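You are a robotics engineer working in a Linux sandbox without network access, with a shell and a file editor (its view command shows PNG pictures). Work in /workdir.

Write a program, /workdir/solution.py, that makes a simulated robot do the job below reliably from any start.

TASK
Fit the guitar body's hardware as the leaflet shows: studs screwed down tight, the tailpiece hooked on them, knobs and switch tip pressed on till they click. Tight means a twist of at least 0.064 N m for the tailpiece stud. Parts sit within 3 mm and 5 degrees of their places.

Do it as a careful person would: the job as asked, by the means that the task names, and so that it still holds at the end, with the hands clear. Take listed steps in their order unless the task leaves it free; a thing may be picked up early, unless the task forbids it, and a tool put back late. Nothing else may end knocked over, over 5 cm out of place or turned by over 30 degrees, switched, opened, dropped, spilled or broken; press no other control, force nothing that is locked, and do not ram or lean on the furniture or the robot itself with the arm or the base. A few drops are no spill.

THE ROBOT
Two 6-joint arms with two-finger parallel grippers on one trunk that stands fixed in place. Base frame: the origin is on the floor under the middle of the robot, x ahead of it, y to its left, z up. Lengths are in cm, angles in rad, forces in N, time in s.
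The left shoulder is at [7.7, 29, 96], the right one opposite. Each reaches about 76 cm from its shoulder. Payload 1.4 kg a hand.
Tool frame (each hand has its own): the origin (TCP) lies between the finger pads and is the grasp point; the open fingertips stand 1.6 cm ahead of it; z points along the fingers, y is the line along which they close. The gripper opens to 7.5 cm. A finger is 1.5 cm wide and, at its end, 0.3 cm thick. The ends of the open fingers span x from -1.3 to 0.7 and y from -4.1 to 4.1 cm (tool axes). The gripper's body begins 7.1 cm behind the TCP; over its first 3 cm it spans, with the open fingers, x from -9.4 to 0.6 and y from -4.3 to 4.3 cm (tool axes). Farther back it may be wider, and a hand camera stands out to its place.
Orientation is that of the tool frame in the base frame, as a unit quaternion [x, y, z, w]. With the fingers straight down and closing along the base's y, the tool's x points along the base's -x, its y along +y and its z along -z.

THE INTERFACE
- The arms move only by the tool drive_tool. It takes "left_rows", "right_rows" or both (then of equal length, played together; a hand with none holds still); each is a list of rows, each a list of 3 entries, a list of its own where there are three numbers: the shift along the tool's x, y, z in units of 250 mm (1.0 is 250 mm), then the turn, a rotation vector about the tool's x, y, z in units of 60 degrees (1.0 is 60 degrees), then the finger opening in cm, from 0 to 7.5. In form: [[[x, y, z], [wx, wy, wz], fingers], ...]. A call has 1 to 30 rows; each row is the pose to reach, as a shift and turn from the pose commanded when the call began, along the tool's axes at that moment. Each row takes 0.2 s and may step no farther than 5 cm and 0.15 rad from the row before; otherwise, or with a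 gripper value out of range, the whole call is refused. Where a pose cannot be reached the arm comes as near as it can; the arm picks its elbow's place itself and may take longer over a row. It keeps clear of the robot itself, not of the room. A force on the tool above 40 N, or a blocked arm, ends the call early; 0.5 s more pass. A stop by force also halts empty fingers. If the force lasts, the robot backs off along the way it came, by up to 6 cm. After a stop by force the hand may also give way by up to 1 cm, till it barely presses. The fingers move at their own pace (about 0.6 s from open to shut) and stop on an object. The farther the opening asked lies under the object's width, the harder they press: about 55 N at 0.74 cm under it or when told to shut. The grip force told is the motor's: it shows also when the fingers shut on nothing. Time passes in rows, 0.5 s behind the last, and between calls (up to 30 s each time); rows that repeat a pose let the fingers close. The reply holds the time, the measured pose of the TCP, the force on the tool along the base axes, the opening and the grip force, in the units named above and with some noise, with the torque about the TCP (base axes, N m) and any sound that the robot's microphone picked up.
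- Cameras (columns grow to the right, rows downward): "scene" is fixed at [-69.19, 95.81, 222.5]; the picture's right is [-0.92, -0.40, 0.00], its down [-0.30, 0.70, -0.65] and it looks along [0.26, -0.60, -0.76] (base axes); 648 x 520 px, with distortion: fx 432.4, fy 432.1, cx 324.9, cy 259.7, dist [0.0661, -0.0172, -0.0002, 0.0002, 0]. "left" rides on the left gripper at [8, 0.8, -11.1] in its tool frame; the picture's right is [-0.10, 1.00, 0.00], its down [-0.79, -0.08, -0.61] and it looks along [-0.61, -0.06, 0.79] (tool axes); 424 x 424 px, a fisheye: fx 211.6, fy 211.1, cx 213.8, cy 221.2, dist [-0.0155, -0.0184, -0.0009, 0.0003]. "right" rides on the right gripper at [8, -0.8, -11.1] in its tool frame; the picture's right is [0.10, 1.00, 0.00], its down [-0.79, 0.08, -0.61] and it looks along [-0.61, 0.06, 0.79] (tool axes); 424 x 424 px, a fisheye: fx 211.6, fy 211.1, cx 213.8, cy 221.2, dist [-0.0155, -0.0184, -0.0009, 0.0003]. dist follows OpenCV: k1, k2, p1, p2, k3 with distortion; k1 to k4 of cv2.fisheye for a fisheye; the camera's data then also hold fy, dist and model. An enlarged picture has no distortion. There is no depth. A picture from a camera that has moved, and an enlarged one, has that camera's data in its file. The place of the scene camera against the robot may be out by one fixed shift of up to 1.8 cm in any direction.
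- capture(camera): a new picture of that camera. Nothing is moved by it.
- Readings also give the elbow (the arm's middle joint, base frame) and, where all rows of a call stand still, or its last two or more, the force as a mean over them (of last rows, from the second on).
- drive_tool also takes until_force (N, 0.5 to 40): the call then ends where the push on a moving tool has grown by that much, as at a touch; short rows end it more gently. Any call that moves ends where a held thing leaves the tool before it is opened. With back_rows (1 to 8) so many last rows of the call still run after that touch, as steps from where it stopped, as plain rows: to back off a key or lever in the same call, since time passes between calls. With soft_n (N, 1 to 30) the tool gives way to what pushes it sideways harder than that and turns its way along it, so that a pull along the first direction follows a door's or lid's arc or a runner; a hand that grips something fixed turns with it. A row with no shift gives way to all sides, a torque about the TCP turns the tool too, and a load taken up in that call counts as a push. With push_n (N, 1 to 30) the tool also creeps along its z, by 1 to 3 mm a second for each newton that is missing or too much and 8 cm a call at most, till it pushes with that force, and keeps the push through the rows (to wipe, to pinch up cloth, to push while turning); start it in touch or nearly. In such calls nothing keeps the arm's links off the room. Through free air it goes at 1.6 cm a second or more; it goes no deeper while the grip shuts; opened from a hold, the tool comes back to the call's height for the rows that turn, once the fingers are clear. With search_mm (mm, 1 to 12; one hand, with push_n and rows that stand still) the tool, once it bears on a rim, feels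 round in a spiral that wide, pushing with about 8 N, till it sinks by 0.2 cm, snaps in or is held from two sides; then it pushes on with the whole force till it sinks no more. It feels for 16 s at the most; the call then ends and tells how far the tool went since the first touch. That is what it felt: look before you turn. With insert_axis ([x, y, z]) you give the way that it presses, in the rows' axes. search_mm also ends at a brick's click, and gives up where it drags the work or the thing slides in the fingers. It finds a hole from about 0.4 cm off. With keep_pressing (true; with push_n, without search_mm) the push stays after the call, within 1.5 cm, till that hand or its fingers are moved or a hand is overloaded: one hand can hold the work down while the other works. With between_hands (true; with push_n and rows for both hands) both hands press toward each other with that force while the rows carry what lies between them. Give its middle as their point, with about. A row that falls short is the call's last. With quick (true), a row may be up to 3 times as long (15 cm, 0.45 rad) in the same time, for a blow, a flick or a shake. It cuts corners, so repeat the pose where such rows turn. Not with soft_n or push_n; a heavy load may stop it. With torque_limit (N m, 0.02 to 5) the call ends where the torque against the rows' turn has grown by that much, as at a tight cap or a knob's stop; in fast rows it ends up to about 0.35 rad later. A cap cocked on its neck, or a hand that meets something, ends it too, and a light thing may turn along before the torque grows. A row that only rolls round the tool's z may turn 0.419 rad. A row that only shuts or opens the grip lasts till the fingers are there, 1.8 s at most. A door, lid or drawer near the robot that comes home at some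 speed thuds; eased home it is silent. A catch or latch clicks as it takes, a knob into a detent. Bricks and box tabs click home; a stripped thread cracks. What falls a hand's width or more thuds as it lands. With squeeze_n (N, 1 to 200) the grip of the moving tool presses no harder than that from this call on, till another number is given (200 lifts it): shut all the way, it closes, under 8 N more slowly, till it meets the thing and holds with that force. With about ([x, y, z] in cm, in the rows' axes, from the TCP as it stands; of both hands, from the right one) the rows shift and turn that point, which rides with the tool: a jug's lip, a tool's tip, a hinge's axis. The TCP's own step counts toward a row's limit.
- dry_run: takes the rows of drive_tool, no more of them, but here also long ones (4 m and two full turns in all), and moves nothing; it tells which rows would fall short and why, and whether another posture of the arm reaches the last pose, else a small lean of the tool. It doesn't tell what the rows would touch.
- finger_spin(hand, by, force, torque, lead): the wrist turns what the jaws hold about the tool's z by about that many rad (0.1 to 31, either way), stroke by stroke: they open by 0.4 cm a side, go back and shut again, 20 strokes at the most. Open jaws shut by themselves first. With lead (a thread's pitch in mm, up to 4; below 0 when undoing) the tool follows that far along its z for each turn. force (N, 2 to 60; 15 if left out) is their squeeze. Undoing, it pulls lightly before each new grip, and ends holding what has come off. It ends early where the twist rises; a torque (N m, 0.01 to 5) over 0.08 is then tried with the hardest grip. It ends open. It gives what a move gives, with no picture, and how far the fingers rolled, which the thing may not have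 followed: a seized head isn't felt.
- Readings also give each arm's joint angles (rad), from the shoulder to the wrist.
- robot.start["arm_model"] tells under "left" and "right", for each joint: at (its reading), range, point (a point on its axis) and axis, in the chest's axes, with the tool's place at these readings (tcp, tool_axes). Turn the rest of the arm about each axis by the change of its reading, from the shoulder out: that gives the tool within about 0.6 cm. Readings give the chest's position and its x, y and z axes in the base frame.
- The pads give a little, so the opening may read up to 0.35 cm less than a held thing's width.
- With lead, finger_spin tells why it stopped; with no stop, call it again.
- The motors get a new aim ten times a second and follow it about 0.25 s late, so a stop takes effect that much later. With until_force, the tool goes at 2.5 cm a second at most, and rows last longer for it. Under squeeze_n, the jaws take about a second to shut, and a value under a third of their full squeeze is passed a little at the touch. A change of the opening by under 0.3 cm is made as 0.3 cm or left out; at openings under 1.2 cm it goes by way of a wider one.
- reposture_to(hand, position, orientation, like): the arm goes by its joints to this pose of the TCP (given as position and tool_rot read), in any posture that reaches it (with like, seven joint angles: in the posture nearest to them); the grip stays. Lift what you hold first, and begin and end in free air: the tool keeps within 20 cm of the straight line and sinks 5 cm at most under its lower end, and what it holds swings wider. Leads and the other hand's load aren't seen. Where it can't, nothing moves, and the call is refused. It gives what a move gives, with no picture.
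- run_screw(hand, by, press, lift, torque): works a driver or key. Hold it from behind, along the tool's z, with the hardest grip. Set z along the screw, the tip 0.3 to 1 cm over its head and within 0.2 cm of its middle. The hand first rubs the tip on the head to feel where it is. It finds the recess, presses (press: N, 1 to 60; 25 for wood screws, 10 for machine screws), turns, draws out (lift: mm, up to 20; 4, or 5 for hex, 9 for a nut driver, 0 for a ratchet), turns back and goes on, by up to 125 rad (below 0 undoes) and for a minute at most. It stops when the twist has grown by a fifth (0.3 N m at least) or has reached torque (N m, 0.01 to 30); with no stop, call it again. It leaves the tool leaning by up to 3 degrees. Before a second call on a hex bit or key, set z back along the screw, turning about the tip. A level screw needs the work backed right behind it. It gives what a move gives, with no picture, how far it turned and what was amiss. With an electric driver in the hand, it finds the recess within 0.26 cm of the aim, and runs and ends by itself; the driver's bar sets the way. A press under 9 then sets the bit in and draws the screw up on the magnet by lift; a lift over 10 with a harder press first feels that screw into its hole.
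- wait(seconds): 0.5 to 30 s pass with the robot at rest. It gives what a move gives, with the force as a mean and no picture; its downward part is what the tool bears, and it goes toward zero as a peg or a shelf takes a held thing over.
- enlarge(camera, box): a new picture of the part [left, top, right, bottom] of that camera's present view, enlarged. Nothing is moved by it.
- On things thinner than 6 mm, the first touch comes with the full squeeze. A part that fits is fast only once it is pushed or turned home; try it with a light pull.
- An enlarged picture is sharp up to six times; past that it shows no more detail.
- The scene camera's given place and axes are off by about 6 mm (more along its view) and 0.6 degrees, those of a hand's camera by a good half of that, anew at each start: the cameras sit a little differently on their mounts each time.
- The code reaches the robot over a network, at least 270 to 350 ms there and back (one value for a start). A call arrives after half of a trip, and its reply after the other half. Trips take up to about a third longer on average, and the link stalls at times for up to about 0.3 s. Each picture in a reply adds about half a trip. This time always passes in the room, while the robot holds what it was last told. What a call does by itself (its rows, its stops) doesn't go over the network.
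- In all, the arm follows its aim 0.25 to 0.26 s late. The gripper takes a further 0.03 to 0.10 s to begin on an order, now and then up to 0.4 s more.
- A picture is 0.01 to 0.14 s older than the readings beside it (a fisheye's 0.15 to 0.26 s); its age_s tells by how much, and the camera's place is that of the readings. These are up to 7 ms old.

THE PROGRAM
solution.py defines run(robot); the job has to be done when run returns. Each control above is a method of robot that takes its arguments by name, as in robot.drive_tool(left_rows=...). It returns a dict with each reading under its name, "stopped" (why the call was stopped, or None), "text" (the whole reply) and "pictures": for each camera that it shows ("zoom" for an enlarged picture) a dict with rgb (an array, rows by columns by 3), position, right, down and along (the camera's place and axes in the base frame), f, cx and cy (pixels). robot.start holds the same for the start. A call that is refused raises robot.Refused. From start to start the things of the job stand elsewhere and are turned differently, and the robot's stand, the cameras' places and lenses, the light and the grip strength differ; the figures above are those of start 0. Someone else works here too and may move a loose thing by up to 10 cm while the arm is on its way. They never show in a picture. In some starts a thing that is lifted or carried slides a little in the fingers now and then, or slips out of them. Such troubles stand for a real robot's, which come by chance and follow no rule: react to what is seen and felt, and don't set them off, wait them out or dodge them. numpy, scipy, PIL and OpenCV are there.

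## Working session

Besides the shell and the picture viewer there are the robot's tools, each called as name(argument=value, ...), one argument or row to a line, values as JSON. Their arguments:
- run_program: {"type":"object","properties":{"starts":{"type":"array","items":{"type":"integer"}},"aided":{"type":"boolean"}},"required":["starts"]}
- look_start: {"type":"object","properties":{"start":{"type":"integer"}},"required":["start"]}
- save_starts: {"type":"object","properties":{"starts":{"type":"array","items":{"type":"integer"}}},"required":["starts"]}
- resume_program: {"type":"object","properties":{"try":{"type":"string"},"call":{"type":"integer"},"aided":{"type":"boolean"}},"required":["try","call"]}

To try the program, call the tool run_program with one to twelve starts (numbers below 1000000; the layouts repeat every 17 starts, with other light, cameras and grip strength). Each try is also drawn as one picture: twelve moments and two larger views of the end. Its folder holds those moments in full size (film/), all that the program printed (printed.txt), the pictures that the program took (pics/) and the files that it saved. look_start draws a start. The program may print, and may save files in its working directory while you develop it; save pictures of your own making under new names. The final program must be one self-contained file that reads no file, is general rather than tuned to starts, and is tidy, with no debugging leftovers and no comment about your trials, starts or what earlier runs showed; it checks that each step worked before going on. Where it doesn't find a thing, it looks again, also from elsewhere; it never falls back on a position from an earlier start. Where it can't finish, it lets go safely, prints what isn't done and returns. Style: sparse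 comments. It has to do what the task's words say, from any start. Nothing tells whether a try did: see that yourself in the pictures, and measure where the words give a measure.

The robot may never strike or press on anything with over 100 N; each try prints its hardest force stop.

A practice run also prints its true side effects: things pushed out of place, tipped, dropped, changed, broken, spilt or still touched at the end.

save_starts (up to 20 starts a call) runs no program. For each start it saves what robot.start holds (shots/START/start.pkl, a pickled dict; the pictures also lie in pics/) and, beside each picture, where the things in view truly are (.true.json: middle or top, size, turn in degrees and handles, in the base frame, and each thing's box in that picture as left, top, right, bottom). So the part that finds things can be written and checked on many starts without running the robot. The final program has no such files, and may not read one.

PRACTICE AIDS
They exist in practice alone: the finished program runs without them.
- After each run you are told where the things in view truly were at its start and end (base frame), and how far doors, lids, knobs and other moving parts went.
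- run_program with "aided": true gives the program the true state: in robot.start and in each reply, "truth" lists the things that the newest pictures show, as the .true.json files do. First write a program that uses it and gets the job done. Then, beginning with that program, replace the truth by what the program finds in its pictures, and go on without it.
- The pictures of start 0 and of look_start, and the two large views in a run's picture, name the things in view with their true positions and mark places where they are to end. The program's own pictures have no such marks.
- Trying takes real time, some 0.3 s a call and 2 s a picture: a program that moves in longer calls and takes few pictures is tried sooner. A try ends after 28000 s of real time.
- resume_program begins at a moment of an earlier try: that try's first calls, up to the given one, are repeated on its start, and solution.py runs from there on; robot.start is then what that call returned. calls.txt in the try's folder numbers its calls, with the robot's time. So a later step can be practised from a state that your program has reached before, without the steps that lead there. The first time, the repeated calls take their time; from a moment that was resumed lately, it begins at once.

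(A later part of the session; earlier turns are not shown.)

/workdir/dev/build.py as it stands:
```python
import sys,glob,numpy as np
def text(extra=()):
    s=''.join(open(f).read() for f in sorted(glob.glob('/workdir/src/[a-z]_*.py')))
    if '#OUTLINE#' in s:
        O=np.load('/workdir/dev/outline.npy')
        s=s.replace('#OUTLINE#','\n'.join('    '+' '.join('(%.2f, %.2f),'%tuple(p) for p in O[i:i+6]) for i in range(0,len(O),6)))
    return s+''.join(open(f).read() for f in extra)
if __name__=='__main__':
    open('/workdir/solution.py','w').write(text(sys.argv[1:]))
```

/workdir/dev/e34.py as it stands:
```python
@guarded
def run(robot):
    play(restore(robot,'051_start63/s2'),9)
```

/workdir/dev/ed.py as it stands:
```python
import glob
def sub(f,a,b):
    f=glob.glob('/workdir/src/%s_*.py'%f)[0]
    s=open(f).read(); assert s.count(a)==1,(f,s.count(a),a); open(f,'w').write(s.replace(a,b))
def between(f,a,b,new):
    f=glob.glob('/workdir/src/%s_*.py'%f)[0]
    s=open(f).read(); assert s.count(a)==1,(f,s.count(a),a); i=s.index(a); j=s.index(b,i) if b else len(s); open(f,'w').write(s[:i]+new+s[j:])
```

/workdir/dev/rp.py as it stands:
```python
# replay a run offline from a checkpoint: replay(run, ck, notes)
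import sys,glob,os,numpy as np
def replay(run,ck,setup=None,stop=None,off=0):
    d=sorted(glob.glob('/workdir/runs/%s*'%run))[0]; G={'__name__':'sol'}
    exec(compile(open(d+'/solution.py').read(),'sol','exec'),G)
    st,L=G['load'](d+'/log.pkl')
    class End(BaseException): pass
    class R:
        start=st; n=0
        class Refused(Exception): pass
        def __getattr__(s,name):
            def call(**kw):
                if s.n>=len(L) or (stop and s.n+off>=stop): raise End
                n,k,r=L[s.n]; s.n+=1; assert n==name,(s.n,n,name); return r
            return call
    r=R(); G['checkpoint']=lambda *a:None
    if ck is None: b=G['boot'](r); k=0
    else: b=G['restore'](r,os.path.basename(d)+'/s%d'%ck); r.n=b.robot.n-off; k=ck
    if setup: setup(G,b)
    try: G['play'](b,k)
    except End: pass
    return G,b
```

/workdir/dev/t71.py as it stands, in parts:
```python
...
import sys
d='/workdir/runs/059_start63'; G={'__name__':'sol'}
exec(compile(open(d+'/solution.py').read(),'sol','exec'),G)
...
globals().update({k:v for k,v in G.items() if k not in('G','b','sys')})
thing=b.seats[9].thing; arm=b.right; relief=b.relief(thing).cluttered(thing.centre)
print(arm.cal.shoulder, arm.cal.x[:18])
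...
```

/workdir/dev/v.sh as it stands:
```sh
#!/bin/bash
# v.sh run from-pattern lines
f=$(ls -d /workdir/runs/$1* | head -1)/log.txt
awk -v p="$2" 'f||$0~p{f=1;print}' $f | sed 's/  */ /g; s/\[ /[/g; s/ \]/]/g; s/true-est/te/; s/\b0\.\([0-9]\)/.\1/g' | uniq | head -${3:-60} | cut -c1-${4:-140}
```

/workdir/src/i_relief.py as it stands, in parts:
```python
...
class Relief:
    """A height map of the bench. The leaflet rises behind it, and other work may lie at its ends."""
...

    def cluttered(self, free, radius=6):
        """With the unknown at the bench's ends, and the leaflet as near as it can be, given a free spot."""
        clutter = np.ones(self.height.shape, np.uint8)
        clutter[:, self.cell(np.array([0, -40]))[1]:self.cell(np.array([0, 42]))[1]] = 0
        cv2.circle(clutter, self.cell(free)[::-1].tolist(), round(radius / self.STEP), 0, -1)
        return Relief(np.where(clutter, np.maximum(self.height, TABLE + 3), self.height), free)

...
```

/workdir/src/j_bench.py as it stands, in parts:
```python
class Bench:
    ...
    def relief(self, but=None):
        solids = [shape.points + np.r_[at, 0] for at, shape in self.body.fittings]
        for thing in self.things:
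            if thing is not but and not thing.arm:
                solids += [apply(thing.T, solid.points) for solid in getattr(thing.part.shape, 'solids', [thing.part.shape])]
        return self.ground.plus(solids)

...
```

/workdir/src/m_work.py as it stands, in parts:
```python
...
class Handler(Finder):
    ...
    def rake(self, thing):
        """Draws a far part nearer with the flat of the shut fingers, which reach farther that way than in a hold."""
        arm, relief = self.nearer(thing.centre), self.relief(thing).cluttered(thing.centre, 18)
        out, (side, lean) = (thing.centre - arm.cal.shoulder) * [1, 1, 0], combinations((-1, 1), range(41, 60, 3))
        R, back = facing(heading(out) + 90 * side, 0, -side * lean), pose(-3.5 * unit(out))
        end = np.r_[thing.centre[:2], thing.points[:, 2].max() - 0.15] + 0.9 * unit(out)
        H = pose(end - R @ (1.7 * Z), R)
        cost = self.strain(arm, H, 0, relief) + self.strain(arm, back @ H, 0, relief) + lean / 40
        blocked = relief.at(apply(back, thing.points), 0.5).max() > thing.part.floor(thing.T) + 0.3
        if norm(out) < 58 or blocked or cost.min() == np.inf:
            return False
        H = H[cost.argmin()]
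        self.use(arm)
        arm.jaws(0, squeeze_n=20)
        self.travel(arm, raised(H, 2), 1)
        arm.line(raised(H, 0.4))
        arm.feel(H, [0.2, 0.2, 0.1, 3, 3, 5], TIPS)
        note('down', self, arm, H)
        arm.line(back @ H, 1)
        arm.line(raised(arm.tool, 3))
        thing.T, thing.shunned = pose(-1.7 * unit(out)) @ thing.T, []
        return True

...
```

```bash
cd /workdir/dev; sed -i 's/059_start63/060_start63/; s/cluttered(thing.centre)/cluttered(thing.centre,18)/' t71.py; python3 t71.py | tail -15
```

```text
[-44.3   -34.567  17.506] [-2.903 -9.505 -0.104 -0.004 -0.016  0.043  0.043 -0.02  -0.003 -0.101 -0.025 -0.006  0.     0.002  0.003  0.004 -0.007 -0.   ]
-1 44 [-0.11  1.64  0.23  0.61  1.53  1.51] inf 2.1919119188608644 0.301 [-8.775 -4.5   -7.1  ] [ 16.2 -44.1  -0.4]
-1 48 [-0.11  1.5   0.56  0.34  1.52  1.51] inf 1.850757170292019 0.251 [-8.775 -4.5   -7.1  ] [ 16.  -44.1  -1.1]
-1 52 [-0.11  1.44  0.75  0.15  1.52  1.52] 3.263974715123232 3.068088733348797 0.2 [-8.775 -4.5   -7.1  ] [ 15.9 -44.1  -1.8]
-1 56 [-0.11  1.42  0.87 -0.01  1.51  1.52] 2.46322154130497 inf 0.149 [-8.775 -4.5   -7.1  ] [ 15.8 -44.1  -2.4]
-1 60 [-0.11  1.41  0.95 -0.16  1.51  1.53] 2.183652533836674 inf 0.097 [-8.775 -4.5   -7.1  ] [ 15.7 -44.1  -3.1]
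-1 64 [-0.11  1.42  1.   -0.29  1.5   1.53] inf inf 0.044 [-8.775 -4.5   -7.1  ] [ 15.7 -44.1  -3.8]
-1 68 [-0.11  1.44  1.04 -0.42  1.5   1.54] inf inf -0.01 [-0.025 -4.5   -7.1  ] [ 15.9 -35.4  -4.5]
1 44 [ 0.04  1.64  0.23  0.61  1.63 -1.52] inf 2.0847101181907997 -0.611 [-5.603 -1.2   -3.6  ] [ 23.  -29.8   1. ]
1 48 [ 0.04  1.48  0.6   0.32  1.63 -1.52] inf 1.671722671385011 -0.564 [-5.603 -1.2   -3.6  ] [ 22.6 -29.8   0.8]
1 52 [ 0.04  1.43  0.78  0.13  1.64 -1.53] inf 1.5202723673779084 -0.524 [-5.603 -1.2   -3.6  ] [ 22.3 -29.8   0.6]
1 56 [ 0.05  1.41  0.89 -0.03  1.64 -1.53] inf 1.5 -0.49 [-5.603 -1.2   -3.6  ] [ 22.1 -29.8   0.3]
1 60 [ 0.05  1.4   0.97 -0.17  1.64 -1.53] inf 1.635235869988234 -0.463 [-5.603  0.    -3.6  ] [ 21.2 -29.8  -1. ]
1 64 [ 0.05  1.41  1.02 -0.3   1.65 -1.54] inf inf -0.477 [-5.603  1.2   -3.6  ] [ 20.5 -29.8  -2.4]
1 68 [ 0.05  1.43  1.06 -0.43  1.65 -1.54] inf inf -0.507 [-5.603  1.2   -3.6  ] [ 20.4 -29.8  -2.8]
```

```bash
cd /workdir/dev; cat > /tmp/p.py <<'E'
from ed import *
sub('i',"def cluttered(self, free, radius=6):","def cluttered(self, free):")
sub('i',"round(radius / self.STEP)","round(6 / self.STEP)")
sub('m',"self.relief(thing).cluttered(thing.centre, 18)\n","Relief(self.relief(thing).height, thing.centre)\n")
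E
PYTHONPATH=. python3 /tmp/p.py; cd ..; python3 dev/build.py dev/hz.py dev/e32.py dev/e34.py
```

```text
(no output)
```

resume_program(
  try="051_start63",
  call=306,
  aided=true,
)

```text
start 63: the program ran to its end; ended at 928 s after 178 calls; force stops 0; side effects: none; picture: runs/061_start63/film.png
truly, at the start (base frame, cm): soapbar pickup middle [65.5, -25.5, 75.1], turned 90.0 degrees; soapbar pickup middle [54.8, -30.1, 75.1], turned -91.0 degrees; tailpiece middle [56.5, 29.1, 77.0], turned -90.0 degrees; bridge middle [56.5, 34.5, 76.9], turned -90.0 degrees; tailpiece stud middle [33.4, 30.3, 74.6], turned -94.0 degrees; control knob middle [52.1, -23.8, 74.8], turned 74.0 degrees; control knob middle [31.9, -25.4, 75.2], turned 104.0 degrees; control knob middle [38.5, -34.3, 74.8], turned -47.0 degrees; bass ukulele neck middle [39.0, -64.5, 75.4], turned -90.0 degrees; purple power lead middle [38.7, 57.5, 74.3]; purple power plug middle [48.5, 53.5, 74.6], turned -90.0 degrees; knob board middle [39.5, -24.6, 74.8], turned -86.0 degrees; parts board middle [50.0, 32.0, 75.1], turned -90.0 degrees; orange patch plug middle [48.6, 68.5, 74.7], turned -90.0 degrees
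truly, at the end (base frame, cm): soapbar pickup middle [49.5, -6.2, 78.3], turned 90.0 degrees; soapbar pickup middle [49.5, 2.6, 78.3], turned 90.0 degrees; tailpiece middle [56.5, 29.1, 77.0], turned -90.0 degrees; bridge middle [56.5, 34.5, 76.9], turned -90.0 degrees; tailpiece stud middle [33.4, 30.3, 74.6], turned -94.0 degrees; tailpiece stud middle [49.4, 40.6, 74.6], turned -159.0 degrees; control knob middle [52.1, -23.8, 74.8], turned 74.0 degrees; control knob middle [31.9, -25.4, 75.2], turned 104.0 degrees; control knob middle [38.5, -34.3, 74.8], turned -47.0 degrees; switch tip middle [40.5, -9.5, 80.1], turned 46.0 degrees; guitar body middle [49.5, 3.0, 77.3], turned -90.0 degrees; bass ukulele neck middle [39.0, -64.5, 75.4], turned -90.0 degrees; parts board middle [50.0, 32.0, 75.1], turned -90.0 degrees; knob board middle [39.5, -24.6, 74.8], turned -86.0 degrees; leaflet middle [78.7, 3.4, 87.3], turned -82.0 degrees
Trying again: the switch tip slid in the fingers
Trying again: the switch tip slid in the fingers
Traceback (most recent call last):
AttributeError: 'NoneType' object has no attribute 'centre'
```

```bash
cd /workdir/dev; ./v.sh 061 "seat 9" 70 150
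```

```text
== seat 9 switch tip real 0
 sight r .81 n=51 [.31 -.07 -.05 -.19 -.24 -.1]
 locate switch tip .57 [24.85 -35.53 -3.98] ax h-29 t86.1 te [-.25 -.02 -.02] y43 t85 #310
 down [-.04 -.04 .12 -.19 .76 -.37]
 locate switch tip .61 [24.61 -35.23 -4.] ax h-29 t85.7 te [-.21 -.32 -0.] y44 t85 #322
 down [.04 .05 .1 -.4 .13 -1.38]
 locate switch tip .61 [23.75 -35.51 -3.98] ax h-31 t85.6 te [-.15 -.24 -.02] y56 t85 #333
 pick r 16.0 y-1 t-54 r0 o3.6 
 down [-.02 -.01 .16 -.27 .6 -.78]
 locate switch tip .63 [23.41 -35.39 -3.93] ax h-32 t85.5 te [-.11 -.26 -.07] y56 t85 #344
 pick r 15.2 y-2 t-54 r0 o3.6 
 down [.07 .03 .13 -.68 .71 -1.27]
 locate switch tip .61 [22.96 -35.17 -3.96] ax h-34 t85.2 te [-.16 -.28 -.04] y54 t85 #356
 pick r 14.5 y-19 t-54 r0 o3.1 
 sight r .00 n=0 [0. 0. 0. 0. 0. 0.]
 hover .62 shown 1.00 [.08 -.03 -.05 .69 1.1 1.68]
 down [-.05 -.16 -.06 .24 -.6 1.25]
 regard .75 w0.70 [0. .01 .02 -.09 .84 -.08] te [-.23 -.04 .05] y70 t86 #371
 regard .19 w0.70 [.01 -.06 .01 .03 -.05 .02] te [.13 .19 -.04] y146 t84 #374
 regard .50 w0.70 [.38 -.06 -.57 -.94 15.15 -.6] te [.5 .78 .17] y146 t84 #374
Trying again: the switch tip slid in the fingers
 regard .53 w0.70 [0. .01 0. -.05 .07 -.03] te [.53 .79 .21] y146 t84 #377
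 sight r .00 n=0 [0. 0. 0. 0. 0. 0.]
 regard .37 w0.70 [-.01 -0. -0. -.07 .1 -.03] te [.28 -.52 .26] y68 t86 #380
 regard .77 w0.70 [-.27 .01 .4 5.57 -15.68 -10.94] te [-.2 -.38 .04] y68 t86 #380
Trying again: the switch tip slid in the fingers
 sight r .00 n=0 [0. 0. 0. 0. 0. 0.]
 regard .60 w0.70 [-0. .01 -0. -.02 .03 -.02] te [-.21 -.4 .04] y68 t86 #383
 regard .54 w0.70 [.01 -0. 0. .04 -.04 .03] te [.31 .35 -0.] y144 t84 #387
 lay [-7.07 6.89 .51] ax h58 t84.9 y55 t-55 r0
 locate switch tip .89 [-6.75 7.19 .44] ax h54 t85.8 te [.05 -.04 -.04] y143 t85 #398
 pick l 4.7 y54 t39 r0 o2.7 s
 hover .87 shown 1.00 [-.01 .01 -.02 .04 -.03 -.16]
 down [.1 .29 -.08 .3 -.3 .6]
 regard .23 w0.81 [-.05 .02 -.02 -.51 -.23 .54] te [-.13 -.16 .1] y140 t85 #413
 regard .80 w0.81 [.22 .09 .02 -2.34 .46 3.18] te [.02 .03 -.02] y140 t85 #413
 regard .79 w0.81 [-.01 -0. .01 .1 -.4 -.05] te [-.08 -.11 -.01] y98 t0 #416
 lay [.19 10.81 .92] ax h26 t0.6 y18 t-46 r-3
 locate switch tip .93 [.01 10.57 .89] ax h-103 t0.1 te [-.01 -.12 .01] y95 t0 #427
 pick l .9 y-117 t11 r0 o2.7 s
 hover .89 shown 1.00 [-.02 0. .01 .11 -.06 -0.]
 down [.14 .38 -.03 .28 -.48 .23]
 regard .86 w0.84 [-.01 -.03 -.02 1.1 .07 .24] te [.05 -.06 -.02] y96 t0 #443
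 regard .83 w0.84 [0. -0. 0. .23 .05 .05] te [.01 .01 -.11] y48 t1 #446
 regard .77 w0.84 [-0. -0. -0. .1 -.09 .02] te [.04 .02 -0.] y48 t0 #453
 feed 1.81 [.01 .01 .44 .38 .41 0.] z 1.79 [-4. 5. 1.] #461
 feed 1.58 [.06 .1 .28 .57 .52 0.] z 1.63 [2. -3. 3.] #464
 feed 1.35 [.03 .08 .02 .61 .51 0.] z 1.37 [1. -1. 4.] #467
 feed -3.00 [.19 .14 -.13 .44 .09 0.] z 1.22 [-4. 2. 1.] #469
 regard .82 w0.84 [-0. 0. 0. -.01 -.06 -.01] te [.01 -.02 -.04] y46 t0 #471
 #472 heard: snap
 press 7 [-.18 .07 -.52] [1. -2. 6.] snap
 inspect .76 [.07 .04 .19 .89 -.67 -0.] te [-.04 -.04 -.13] y46 t0 #477 t917
checkpoint s10 call 477 t 917.9
== review
 inspect .91 [.02 -0. -.02 0. -.19 .27] te [-.02 -.03 0.] y90 t0 #480 t922
 inspect .89 [.05 .03 -.1 -1.08 .15 .15] te [-.05 -.1 .08] y90 t0 #481 t922
 inspect .53 [.03 .04 .08 2.02 -.8 -0.] te [-0. -.02 -.02] y46 t0 #482 t922
Traceback (most recent call last):
 File "solution.py", line 2087, in run
 try: f(robot)
 ~^^^^^^^
 File "solution.py", line 2162, in run
 play(restore(robot,'051_start63/s2'),9)
 ~~~~^^^^^^^^^^^^^^^^^^^^^^^^^^^^^^^^^^^
 File "solution.py", line 2147, in play
 print('== review'); b.review()
 ~~~~~~~~^^
 File "solution.py", line 1995, in review
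 self.inspect(arm, seat.thing, seat.goal, arm.picture(*self.close_up(seat.thing)))
```

```bash
cd /workdir; ls; wc -l src/*; cat dev/build.py; cat dev/e33.py; cat dev/e32.py; cat dev/v.sh
```

```text
dev
pics
runs
shots
solution.py
src
src_old
start0
tab.py
  107 src/a_geom.py
  128 src/b_shape.py
   61 src/c_body.py
  163 src/d_shot.py
  159 src/e_chain.py
  207 src/f_arm.py
   24 src/g_sight.py
  119 src/h_parts.py
  113 src/i_relief.py
  182 src/j_bench.py
  190 src/k_find.py
  128 src/l_plan.py
  308 src/m_work.py
  136 src/n_job.py
 2025 total
import sys,glob,numpy as np
def text(extra=()):
    s=''.join(open(f).read() for f in sorted(glob.glob('/workdir/src/[a-z]_*.py')))
    if '#OUTLINE#' in s:
        O=np.load('/workdir/dev/outline.npy')
        s=s.replace('#OUTLINE#','\n'.join('    '+' '.join('(%.2f, %.2f),'%tuple(p) for p in O[i:i+6]) for i in range(0,len(O),6)))
    return s+''.join(open(f).read() for f in extra)
if __name__=='__main__':
    open('/workdir/solution.py','w').write(text(sys.argv[1:]))
@guarded
def run(robot):
    play(boot(robot))
def near_truth(b,th):
    if not hasattr(b,'B') and any(t['name']=='guitar body' for t in b.robot.truth): b.B=body_at(b.robot.truth)
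    ts=[t for t in b.robot.truth if 'centre' in t and t['name'].endswith(th.part.name)]
    if not ts or not hasattr(b,'B'): return ''
    t=min(ts,key=lambda t:norm(np.array(t['centre'])-b.B-th.centre)); return 'true-est %s y%d t%d'%(np.round(np.array(t['centre'])-b.B-th.centre,2),t['yaw'],t['tilt'])
def desc(H): return 'y%d t%d r%d'%(heading(np.cross(H[:3,1],Z)),np.degrees(np.arctan2(H[2,0],-H[2,2])),np.degrees(np.arcsin(H[2,1])))
def pz(th): return '%s ax h%d t%.1f'%(np.round(th.centre,2),heading(th.T[:3,2 if th.part.round else 0]),angle(th.T[:3,2],Z))
def _lead(b,close,point,part,score,T):
    if score>.3: print('  lead',part.name,'%.2f'%score,np.round(part.centre(T),1))
def _locate(b,th,close,score,T):
    t=Thing(th.part,T); print('  locate',th.part.name,'%.2f'%score,pz(t),near_truth(b,t),'#%d'%b.robot.n); show('loc %.2f'%score,close,[(th.part.shape,T)])
def _hover(b,th,close,fit,shown):
    print('  hover %.2f shown %.2f'%(fit.all_round(close),shown),np.round(deg(fit.x),2)); show('hover',close,[(th.part.shape,fit.T)])
def _regard(b,th,shot,fit,score):
    A=th.arm; d=gap(th.G,inv(A.tool)@fit.T); print('  regard %.2f w%.2f'%(score,A.width),np.round(deg(d),2),near_truth(b,Thing(th.part,fit.T)),'#%d'%b.robot.n); show('reg %.2f'%score,shot,[(th.part.shape,fit.T),(b.body,np.eye(4))])
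def _sight(arm,fit,shots):
    if fit.support<.5 or norm(fit.x[:3])>.25: print('      sight %s %.2f n=%d' % (arm.side[0], fit.support, len(fit.hits)), np.round(deg(fit.x), 2))
NOTES.update(lead=_lead,locate=_locate,hover=_hover,regard=_regard,sight=_sight,
  down=lambda b,A,H: print('  down',np.round(deg(gap(H,A.tool)),2)),
  pick=lambda s,cost,arm,K,o,r: cost<np.inf and print('  pick %s %.1f %s o%.1f %s'%(arm.side[0],cost,desc(s.thing.T@K),o,'s'*int(r))))
def boot(robot):
    b=Fitter(Tap(robot)); tr=robot.start.get('truth',[])
    if any(t['name']=='guitar body' for t in tr): b.B=body_at(tr)
    return b
def _feed(b,th,goal,z): print('   feed %.2f'%z,np.round(deg(gap(th.part.nearest(goal,th.T),th.T)),2),'z %.2f'%th.T[2,3],np.round(b.robot.r[th.arm.side+'_force']),'#%d'%b.robot.n)
def _inspect(b,th,goal,close,fit):
    print('  inspect %.2f'%fit.all_round(close),np.round(deg(gap(goal,fit.T)),2),near_truth(b,Thing(th.part,fit.T)),'#%d t%d'%(b.robot.n,b.robot.t)); show('insp',close,[(th.part.shape,fit.T),(b.body,np.eye(4))])
NOTES.update(feed=_feed,inspect=_inspect,stroke=lambda b,A,o: o and print('%.0f/%.2f'%((A.q[5]-A.aim[5])*1000,A.twist),end=' '),
  press=lambda b,A,H,f: print('   press',f,np.round(gap(H,A.tool)[:3],2),np.round(b.robot.r[A.side+'_force']),A.heard))
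NOTES['straighten']=lambda off,th: print('   straighten',np.round(off,2),'z %.2f'%th.T[2,3])
def play(b,first=0,only=None):
    try:
        if first==0 and not b.things:
            b.survey(); print('survey',[(t.part.name,round(float(t.score),2)) for t in b.things]); checkpoint(b,'s0')
        for k,s in list(enumerate(b.seats))[first:]:
            if only and k not in only: continue
            print('== seat',k,s.part.name,'real %d'%(time.time()-T0)); b.fill(s); checkpoint(b,'s%d'%(k+1))
        if not only:
            print('== review'); b.review()
            for s in b.seats: b.fill(s)
    except Hopeless as e: print('HOPELESS',e)
    b.leave(); print('undone',[s.part.name for k,s in enumerate(b.seats) if not s.done and (not only or k in only)],'real %d'%(time.time()-T0))
T0=time.time()
_fill=Fitter.recover
def _recover(b,th):
    b.troubles=getattr(b,'troubles',0)+1
    if b.troubles>LIMIT or time.time()-T0>2100: raise Hopeless('too many troubles')
    _fill(b,th)
Fitter.recover=_recover; LIMIT=7
NOTES['lay']=lambda b,th: print('  lay',pz(th),desc(th.arm.tool))
Thing.clicked=False
#!/bin/bash
# v.sh run from-pattern lines
f=$(ls -d /workdir/runs/$1* | head -1)/log.txt
awk -v p="$2" 'f||$0~p{f=1;print}' $f | sed 's/  */ /g; s/\[ /[/g; s/ \]/]/g; s/true-est/te/; s/\b0\.\([0-9]\)/.\1/g' | uniq | head -${3:-60} | cut -c1-${4:-140}
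```

```bash
cd /workdir; cat src/m_work.py
```

```text
# ---------------------------------------------------------------- handling

TIPS = np.array([0, 0, 1.5])
# The height at which a part meets its fitting, how far it must sink to be in, and how far it sinks freely.
FEEDS = {PICKUP: (0, 0.5, 1.05), STUD: (0.12, 0.15, 0.3), TAILPIECE: (0.14, 0, 0), BRIDGE: (1.64, 0.5, 0.9),
         KNOB: (1.43, 0.35, 0.8), TIP: (1.91, 0.35, 0.56)}


def height_on(part, T, goal):
    """How far above its goal a part sits on its fitting; None if it isn't on it."""
    error = gap(goal, part.nearest(T, goal))
    askew = np.degrees(norm(error[3:5 if part.round else 6]))
    on = norm(error[:2]) < 0.25 and askew < (9 if part.round else 4) and -0.4 < error[2] < (1.05 if part.round else 0.27)
    return error[2] if on else None


class Handler(Finder):
    def close_up(self, thing):
        return thing.centre, 1.2 + 1.2 * thing.part.shape.span

    def rake(self, thing):
        """Draws a far part nearer with the flat of the shut fingers, which reach farther that way than in a hold."""
        arm, relief = self.nearer(thing.centre), Relief(self.relief(thing).height, thing.centre)
        out, (side, lean) = (thing.centre - arm.cal.shoulder) * [1, 1, 0], combinations((-1, 1), range(41, 60, 3))
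        R, back = facing(heading(out) + 90 * side, 0, -side * lean), pose(-3.5 * unit(out))
        end = np.r_[thing.centre[:2], thing.points[:, 2].max() - 0.15] + 0.9 * unit(out)
        H = pose(end - R @ (1.7 * Z), R)
        cost = self.strain(arm, H, 0, relief) + self.strain(arm, back @ H, 0, relief) + lean / 40
        blocked = relief.at(apply(back, thing.points), 0.5).max() > thing.part.floor(thing.T) + 0.3
        if norm(out) < 58 or blocked or cost.min() == np.inf:
            return False
        H = H[cost.argmin()]
        self.use(arm)
        arm.jaws(0, squeeze_n=20)
        self.travel(arm, raised(H, 2), 1)
        arm.line(raised(H, 0.4))
        arm.feel(H, [0.2, 0.2, 0.1, 3, 3, 5], TIPS)
        note('down', self, arm, H)
        arm.line(back @ H, 1)
        arm.line(raised(arm.tool, 3))
        thing.T, thing.shunned = pose(-1.7 * unit(out)) @ thing.T, []
        return True

    def grab(self, thing, plan):
        part, (cost, arm, K, opening, sound) = thing.part, plan.pick()
        if cost > 15 and self.rake(thing):
            return
        if cost == np.inf:
            self.doubt(thing)
            raise Trouble('no hold of the %s will do' % part.name)
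        self.use(arm)
        thing.shunned.append(thing.T @ K)
        arm.jaws(opening)
        hover = 0.35 + thing.points[:, 2].max() - apply(thing.T @ K, Fingers(0).points())[:, 2].min()
        self.travel(arm, raised(thing.T @ K, hover), 1)
        close, relief = self.view(arm, self.close_up(thing))[1], self.relief(thing)
        fit = self.refit(part, thing.T, [close], looseness(thing.T, 0.25, 3, 0.15), relief, 0.7)
        shown = (close.shows(thing.points) & ~relief.hides(thing.points + 0.15 * Z, close.eye)).mean()
        note('hover', self, thing, close, fit, shown)
        if fit.all_round(close) > (0.25 if shown > 0.9 else 0.35):
            thing.T = part.nearest(fit.T, thing.T)
        elif shown > 0.9:
            raise Trouble('the %s is not under the hand' % part.name)
        H = thing.T @ K
        arm.settle(raised(H, hover), [0.15, 0.15, 0.3, 1, 1, 2], TIPS, 3)
        arm.line(raised(H, 0.2))
        arm.feel(H, [0.08, 0.08, 0.05, 0.7, 0.7, 1.5], TIPS, 4)
        note('down', self, arm, H)
        arm.jaws(0, squeeze_n=part.squeeze)
        if arm.width < 0.6 * part.size.min():
            arm.jaws(opening)
            arm.line(raised(arm.tool, 2))
            raise Trouble('the fingers missed the %s' % part.name)
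        T, arm.held, thing.arm, thing.width, thing.sound = thing.T, thing, arm, arm.width, sound
        thing.T = T
        arm.line(raised(arm.tool, 2))
        thing.G = self.squeezed(thing)
        thing.taken, thing.score = thing.shunned.pop(), 1.5
        self.regard(thing, arm.picture(*self.close_up(thing)), 0.15)

    def squeezed(self, thing):
        """The pose in the hand after the pads have centred the part and turned it flat to themselves."""
        G, part = thing.G, thing.part
        if part.round:
            wide = abs(thing.width - part.size[2]) < abs(thing.width - part.size[0])
            ends = abs(G[1, 2]) > (0.5 if wide else 0.85)
            R = swing(G[:3, 2], np.sign(G[1, 2]) * Y if ends else unit(G[:3, 2] * [1, 0, 1]))
        else:
            R = swing(G[:3, 1], np.sign(G[1, 1]) * Y)
        pivot = apply(G, part.waist * Z)
        G = pose(pivot, R) @ pose(-pivot) @ G
        return pose(-part.centre(G)[1] * Y) @ G

    def regard(self, thing, shot, slack=0.05):
        """Finds the held part in the fingers, where it may have slid."""
        arm, part, T = thing.arm, thing.part, thing.T
        if arm.width < 0.6 * part.size.min():
            self.release(thing, 3)
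            self.forget(thing)
        aslant = max(norm(np.cross(T[:3, 2], unit(thing.centre - shot.eye))), 0.15) if part.round else 1
        relief, prior = self.relief(), spread(arm.tool, [slack, 0.05, slack, 1.5 * aslant, 25 * slack * aslant, 1.5 * aslant])
        fit = self.refit(part, T, [shot], prior, relief, 3 * slack + 0.1)
        score = fit.all_round(shot)
        note('regard', self, thing, shot, fit, score)
        if score < 0.4:
            prior, pivot = spread(arm.tool, [0.4, 0.1, 0.4, 5, 10, 5]), apply(arm.tool, 1.2 * Z)
            starts = [moved(T, np.r_[arm.tool[:3, :3] @ [x, 0, z], arm.tool[:3, 1] * a], pivot) for x, z, a in
                      zip(*combinations((-0.5, 0, 0.5), (-0.4, 0, 0.4), (-0.5, -0.25, 0, 0.25, 0.5)))]
            other = max((self.refit(part, U, [shot], prior, relief) for U in starts), key=lambda f: f.all_round(shot))
            note('regard', self, thing, shot, other, other.all_round(shot))
            if other.all_round(shot) > max(score + 0.1, 0.45):
                fit, score = other, other.all_round(shot)
        if score > 0.32:
            thing.T = part.nearest(fit.T, T)
        thing.sound &= score > 0.32 and abs(thing.G[1, 2]) < 0.12 and (part.round or abs(thing.G[1, 0]) < 0.12)

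    def watch(self, thing):
        self.regard(thing, self.view(thing.arm, self.close_up(thing))[1])

    def release(self, thing, rise=2.5):
        arm = thing.arm
        T, thing.arm, arm.held = thing.T, None, None
        thing.T = T
        arm.jaws(min(max(arm.width, thing.width) + 0.9, 7.5))
        arm.line(raised(arm.tool, rise))

    def carry(self, thing, T):
        G = thing.G
        self.travel(thing.arm, T @ inv(G), 1)
        self.watch(thing)
        if norm(gap(G, thing.G) * [1, 1, 1, 3, 3, 3]) > 0.5:
            raise Trouble('the %s slid in the fingers' % thing.part.name)

    def holding(self, thing, T):
        """The tool pose that has the held thing at T."""
        return thing.part.nearest(T, thing.T) @ inv(thing.G)

    def lay(self, thing, T):
        """Sets the held thing down on the body's top, to be taken anew."""
        arm = thing.arm
        self.carry(thing, raised(T, 1.2))
        H = self.holding(thing, T)
        H = raised(H, max(0, 0.05 - self.relief().clearance(apply(H, Fingers(arm.width + 0.9).points()), 0).min()))
        arm.line(raised(H, 0.2))
        arm.feel(H, [0.3, 0.3, 0.05, 2, 2, 5], TIPS)
        if thing.part is TIP and T[2, 2] > 0.97:
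            arm.push(arm.tool, -3 * Z, thing.G[:3, 3])
            arm.relax()
        note('lay', self, thing)
        self.release(thing)
        thing.eyes = []

    def feed(self, thing, goal):
        """Lowers the held part into or onto its fitting, as far as it goes under a light push."""
        arm, part = thing.arm, thing.part
        mouth, enough, depth = FEEDS[part]
        fine = np.array([0.04, 0.04, 0.07, 0.8, 0.8, 4 if part.round else 0.3])

        def at(z, offset=0):
            return self.holding(thing, pose(offset + (z - goal[2, 3]) * Z) @ goal)

        self.carry(thing, raised(goal, mouth + 1 - goal[2, 3]))
        across = unit(arm.tool[:3, 1] * [1, 1, 0])
        for a, b in ((0, 0), (1, 0), (-1, 0), (2, 0), (-2, 0), (0, 1), (0, -1))[:5 + 2 * (thing.failures > 0)]:
            offset = 0.11 * (a * np.cross(across, Z) + b * across)
            arm.line(at(mouth + 0.3, offset))
            arm.settle(at(mouth + 0.25, offset), 2 * fine, thing.G[:3, 3], 4)
            self.watch(thing)
            if not thing.sound:
                break
            arm.settle(at(mouth + 0.15, offset), fine, thing.G[:3, 3], 8)
            for z in np.linspace(mouth - 0.1, mouth - depth, 2 + int(depth / 0.3)):
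                arm.feel(at(z, offset * (z > mouth - enough)), fine * (1 if z > mouth - enough else 2), thing.G[:3, 3])
                note('feed', self, thing, goal, z)
                if thing.T[2, 3] > z + 0.2:
                    break
            for force in (3, 6):
                if force == 3 or thing.T[2, 3] > mouth - max(enough, depth - 0.4):
                    arm.push(at(thing.T[2, 3], offset), -force * Z, thing.G[:3, 3])
                    arm.relax()
                    note('feed', self, thing, goal, -force)
            self.watch(thing)
            if thing.T[2, 3] < mouth - enough and norm((thing.T - goal)[:2, 3]) < 0.45:
                if part in CLICKS:
                    self.click(arm, thing, at(thing.T[2, 3]), thing.G[:3, 3], CLICKS[part])
                return self.release(thing)
            arm.line(raised(arm.tool, max(0.1, mouth + 0.3 - thing.T[2, 3])))
        thing.sound = False
        raise Trouble('the %s did not go in' % part.name)

    def click(self, arm, thing, H, point, most):
        """Bears down harder and harder from the pose H, until the thing is heard to snap on."""
        arm.heard = ''
        with suppress(Trouble):
            for force in range(7, most + 1, 6):
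                arm.push(raised(H, np.clip(gap(H, arm.tool)[2], -0.6, 0)), -force * Z, point)
                note('press', self, arm, H, force)
                if 'snap' in arm.heard:
                    break
        arm.relax()
        thing.clicked |= 'snap' in arm.heard

    def hook(self, thing, goal):
        """Slides the tailpiece's slots onto the necks of the studs, gently enough not to shift the body."""
        arm, fine = thing.arm, np.array([0.04, 0.1, 0.03, 0.7, 0.4, 0.5])

        def at(y, z):
            return self.holding(thing, pose([0, y, z]) @ goal)

        self.carry(thing, pose([0, 1.7, 1.8]) @ goal)
        for z in (0, 0.07, -0.06, 0.13):
            arm.line(at(1.7, 0.3))
            arm.feel(at(1.6, z + 0.05), 2 * fine, thing.G[:3, 3], 4)
            self.watch(thing)
            arm.feel(at(1.5, z), fine, thing.G[:3, 3], 6)
            with suppress(Trouble):
                for y in (1.15, 0.8, 0.45, 0.1):
                    arm.feel(at(y, z), fine, thing.G[:3, 3])
                    note('feed', self, thing, goal, y)
                    if thing.T[1, 3] > goal[1, 3] + y + 0.3:
                        break
            for force in (2, 4):
                arm.push(at(thing.T[1, 3] - goal[1, 3], z), -force * Y, thing.G[:3, 3])
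                note('feed', self, thing, goal, -force)
            arm.relax()
            self.watch(thing)
            if thing.T[1, 3] < goal[1, 3] + 0.15:
                return self.release(thing)
            arm.line(at(1.7, z), 0.6)
        thing.sound = False
        raise Trouble('the tailpiece did not go on')

    def inspect(self, arm, thing, goal, close=None):
        """How far above its goal a part sits on its fitting."""
        part, relief = thing.part, self.relief(thing)
        close = close or self.view(arm, self.close_up(thing))[1]
        fits = [self.refit(part, raised(goal, height), [close], spread(goal, [0.06, 0.06, 0.3, 2, 2, 1.5]), relief)
                for height in (0, 0.35, 0.7, 1.05)]
        fit = max(fits, key=lambda f: f.all_round(close))
        note('inspect', self, thing, goal, close, fit)
        height = height_on(part, fit.T, goal)
        thing.fitted = height is not None and fit.all_round(close) > (0.5 if part is TIP else 0.33)
        if not thing.fitted:
            raise Trouble('the %s is not seen in its place' % part.name)
        thing.T = fit.T
        return height

    def screw(self, thing, goal):
        """Turns a stud down, stroke by stroke, until the wrist's lag and torque show twice that the fingers slip."""
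        options, relief = [], self.relief(thing)
        for arm in self.arms:
            out = heading(goal[:3, 3] - arm.cal.shoulder)
            for lean in (0, 3, 6, 9, 12):
                R = turn(level(out - 90), lean) @ facing(out + np.linspace(97, -97, 10), 0)
                H = pose(goal[:3, 3] + 1.47 * Z - R @ [-0.05, 0, 1.7], R)
                options.append((np.minimum(self.strain(arm, H, 2.6, relief), 50).mean() + lean / 8, arm, H))
        _, arm, H = min(options, key=lambda o: o[0])
        self.use(arm)
        arm.jaws(2.6)
        self.travel(arm, raised(H[0], 2.2), 1)
        height, twists, tight = max(self.inspect(arm, thing, goal), 0), thing.twists, False
        arm.line(raised(H[0], height))
        arm.settle(raised(H[0], height), [0.12, 0.12, 0.1, 2, 2, 5], TIPS, 3)

        def stroke(poses, **options):
            path = [arm.q]
            for T in poses:
                path.append(arm.reach(T, path[-1], arm.way))
            reply = arm.follow(path[2:], quick=True, **options)
            note('stroke', self, arm, options)
            return np.inf if reply['stopped'] else 10 * (arm.q[5] - arm.aim[5]) + arm.twist

        for _ in range(18):
            arm.jaws(0, squeeze_n=30)
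            if arm.width < 0.9:
                break
            lower = max(height - 0.068, 0)
            twists.append(stroke(raised(H, np.linspace(height, lower, len(H)) - 0.08), free=False))
            height, tight = lower, len(twists) > 1 and min(twists[-2:]) > np.clip(min(twists) + 0.26, 0.42, 0.57)
            if tight:
                break
            arm.jaws(2.6)
            stroke(raised(H[::-1], height))
        arm.jaws(2.6)
        arm.line(raised(arm.tool, 2.5))
        return self.inspect(arm, thing, goal) < 0.22 and tight

    def press(self, thing, goal):
        """Presses on a part with shut fingers until it clicks."""
        R = facing(*combinations(range(-180, 180, 15), (-12, -6, 0)))
        H, relief, options = hand(apply(goal, thing.part.size * Z), R, 0), self.relief(thing), []
        for arm in self.arms:
            cost = self.strain(arm, H, 0, relief, 37) + 5 * abs(R[:, 2, 0]) + (arm is not self.busy) + shunning(H, thing.shunned)
            options.append((cost.min(), arm, H[cost.argmin()]))
        _, arm, H = min(options, key=lambda o: o[0])
        self.use(arm)
        thing.shunned.append(H)
        arm.jaws(0, squeeze_n=20)
        self.travel(arm, raised(H, 3), 1)
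        height = max(self.inspect(arm, thing, goal), 0.1)
        arm.line(raised(H, height + 0.3))
        arm.settle(raised(H, height + 0.15), [0.06, 0.06, 0.1, 2, 2, 5], TIPS, 5)
        arm.feel(raised(H, height - 0.1), [0.06, 0.06, 0.1, 2, 2, 5], TIPS, 2)
        self.click(arm, thing, raised(H, height), TIPS, 37)
        arm.line(raised(H, 3))
        return self.inspect(arm, thing, goal) < (0.3 if thing.clicked else 0.05)
```

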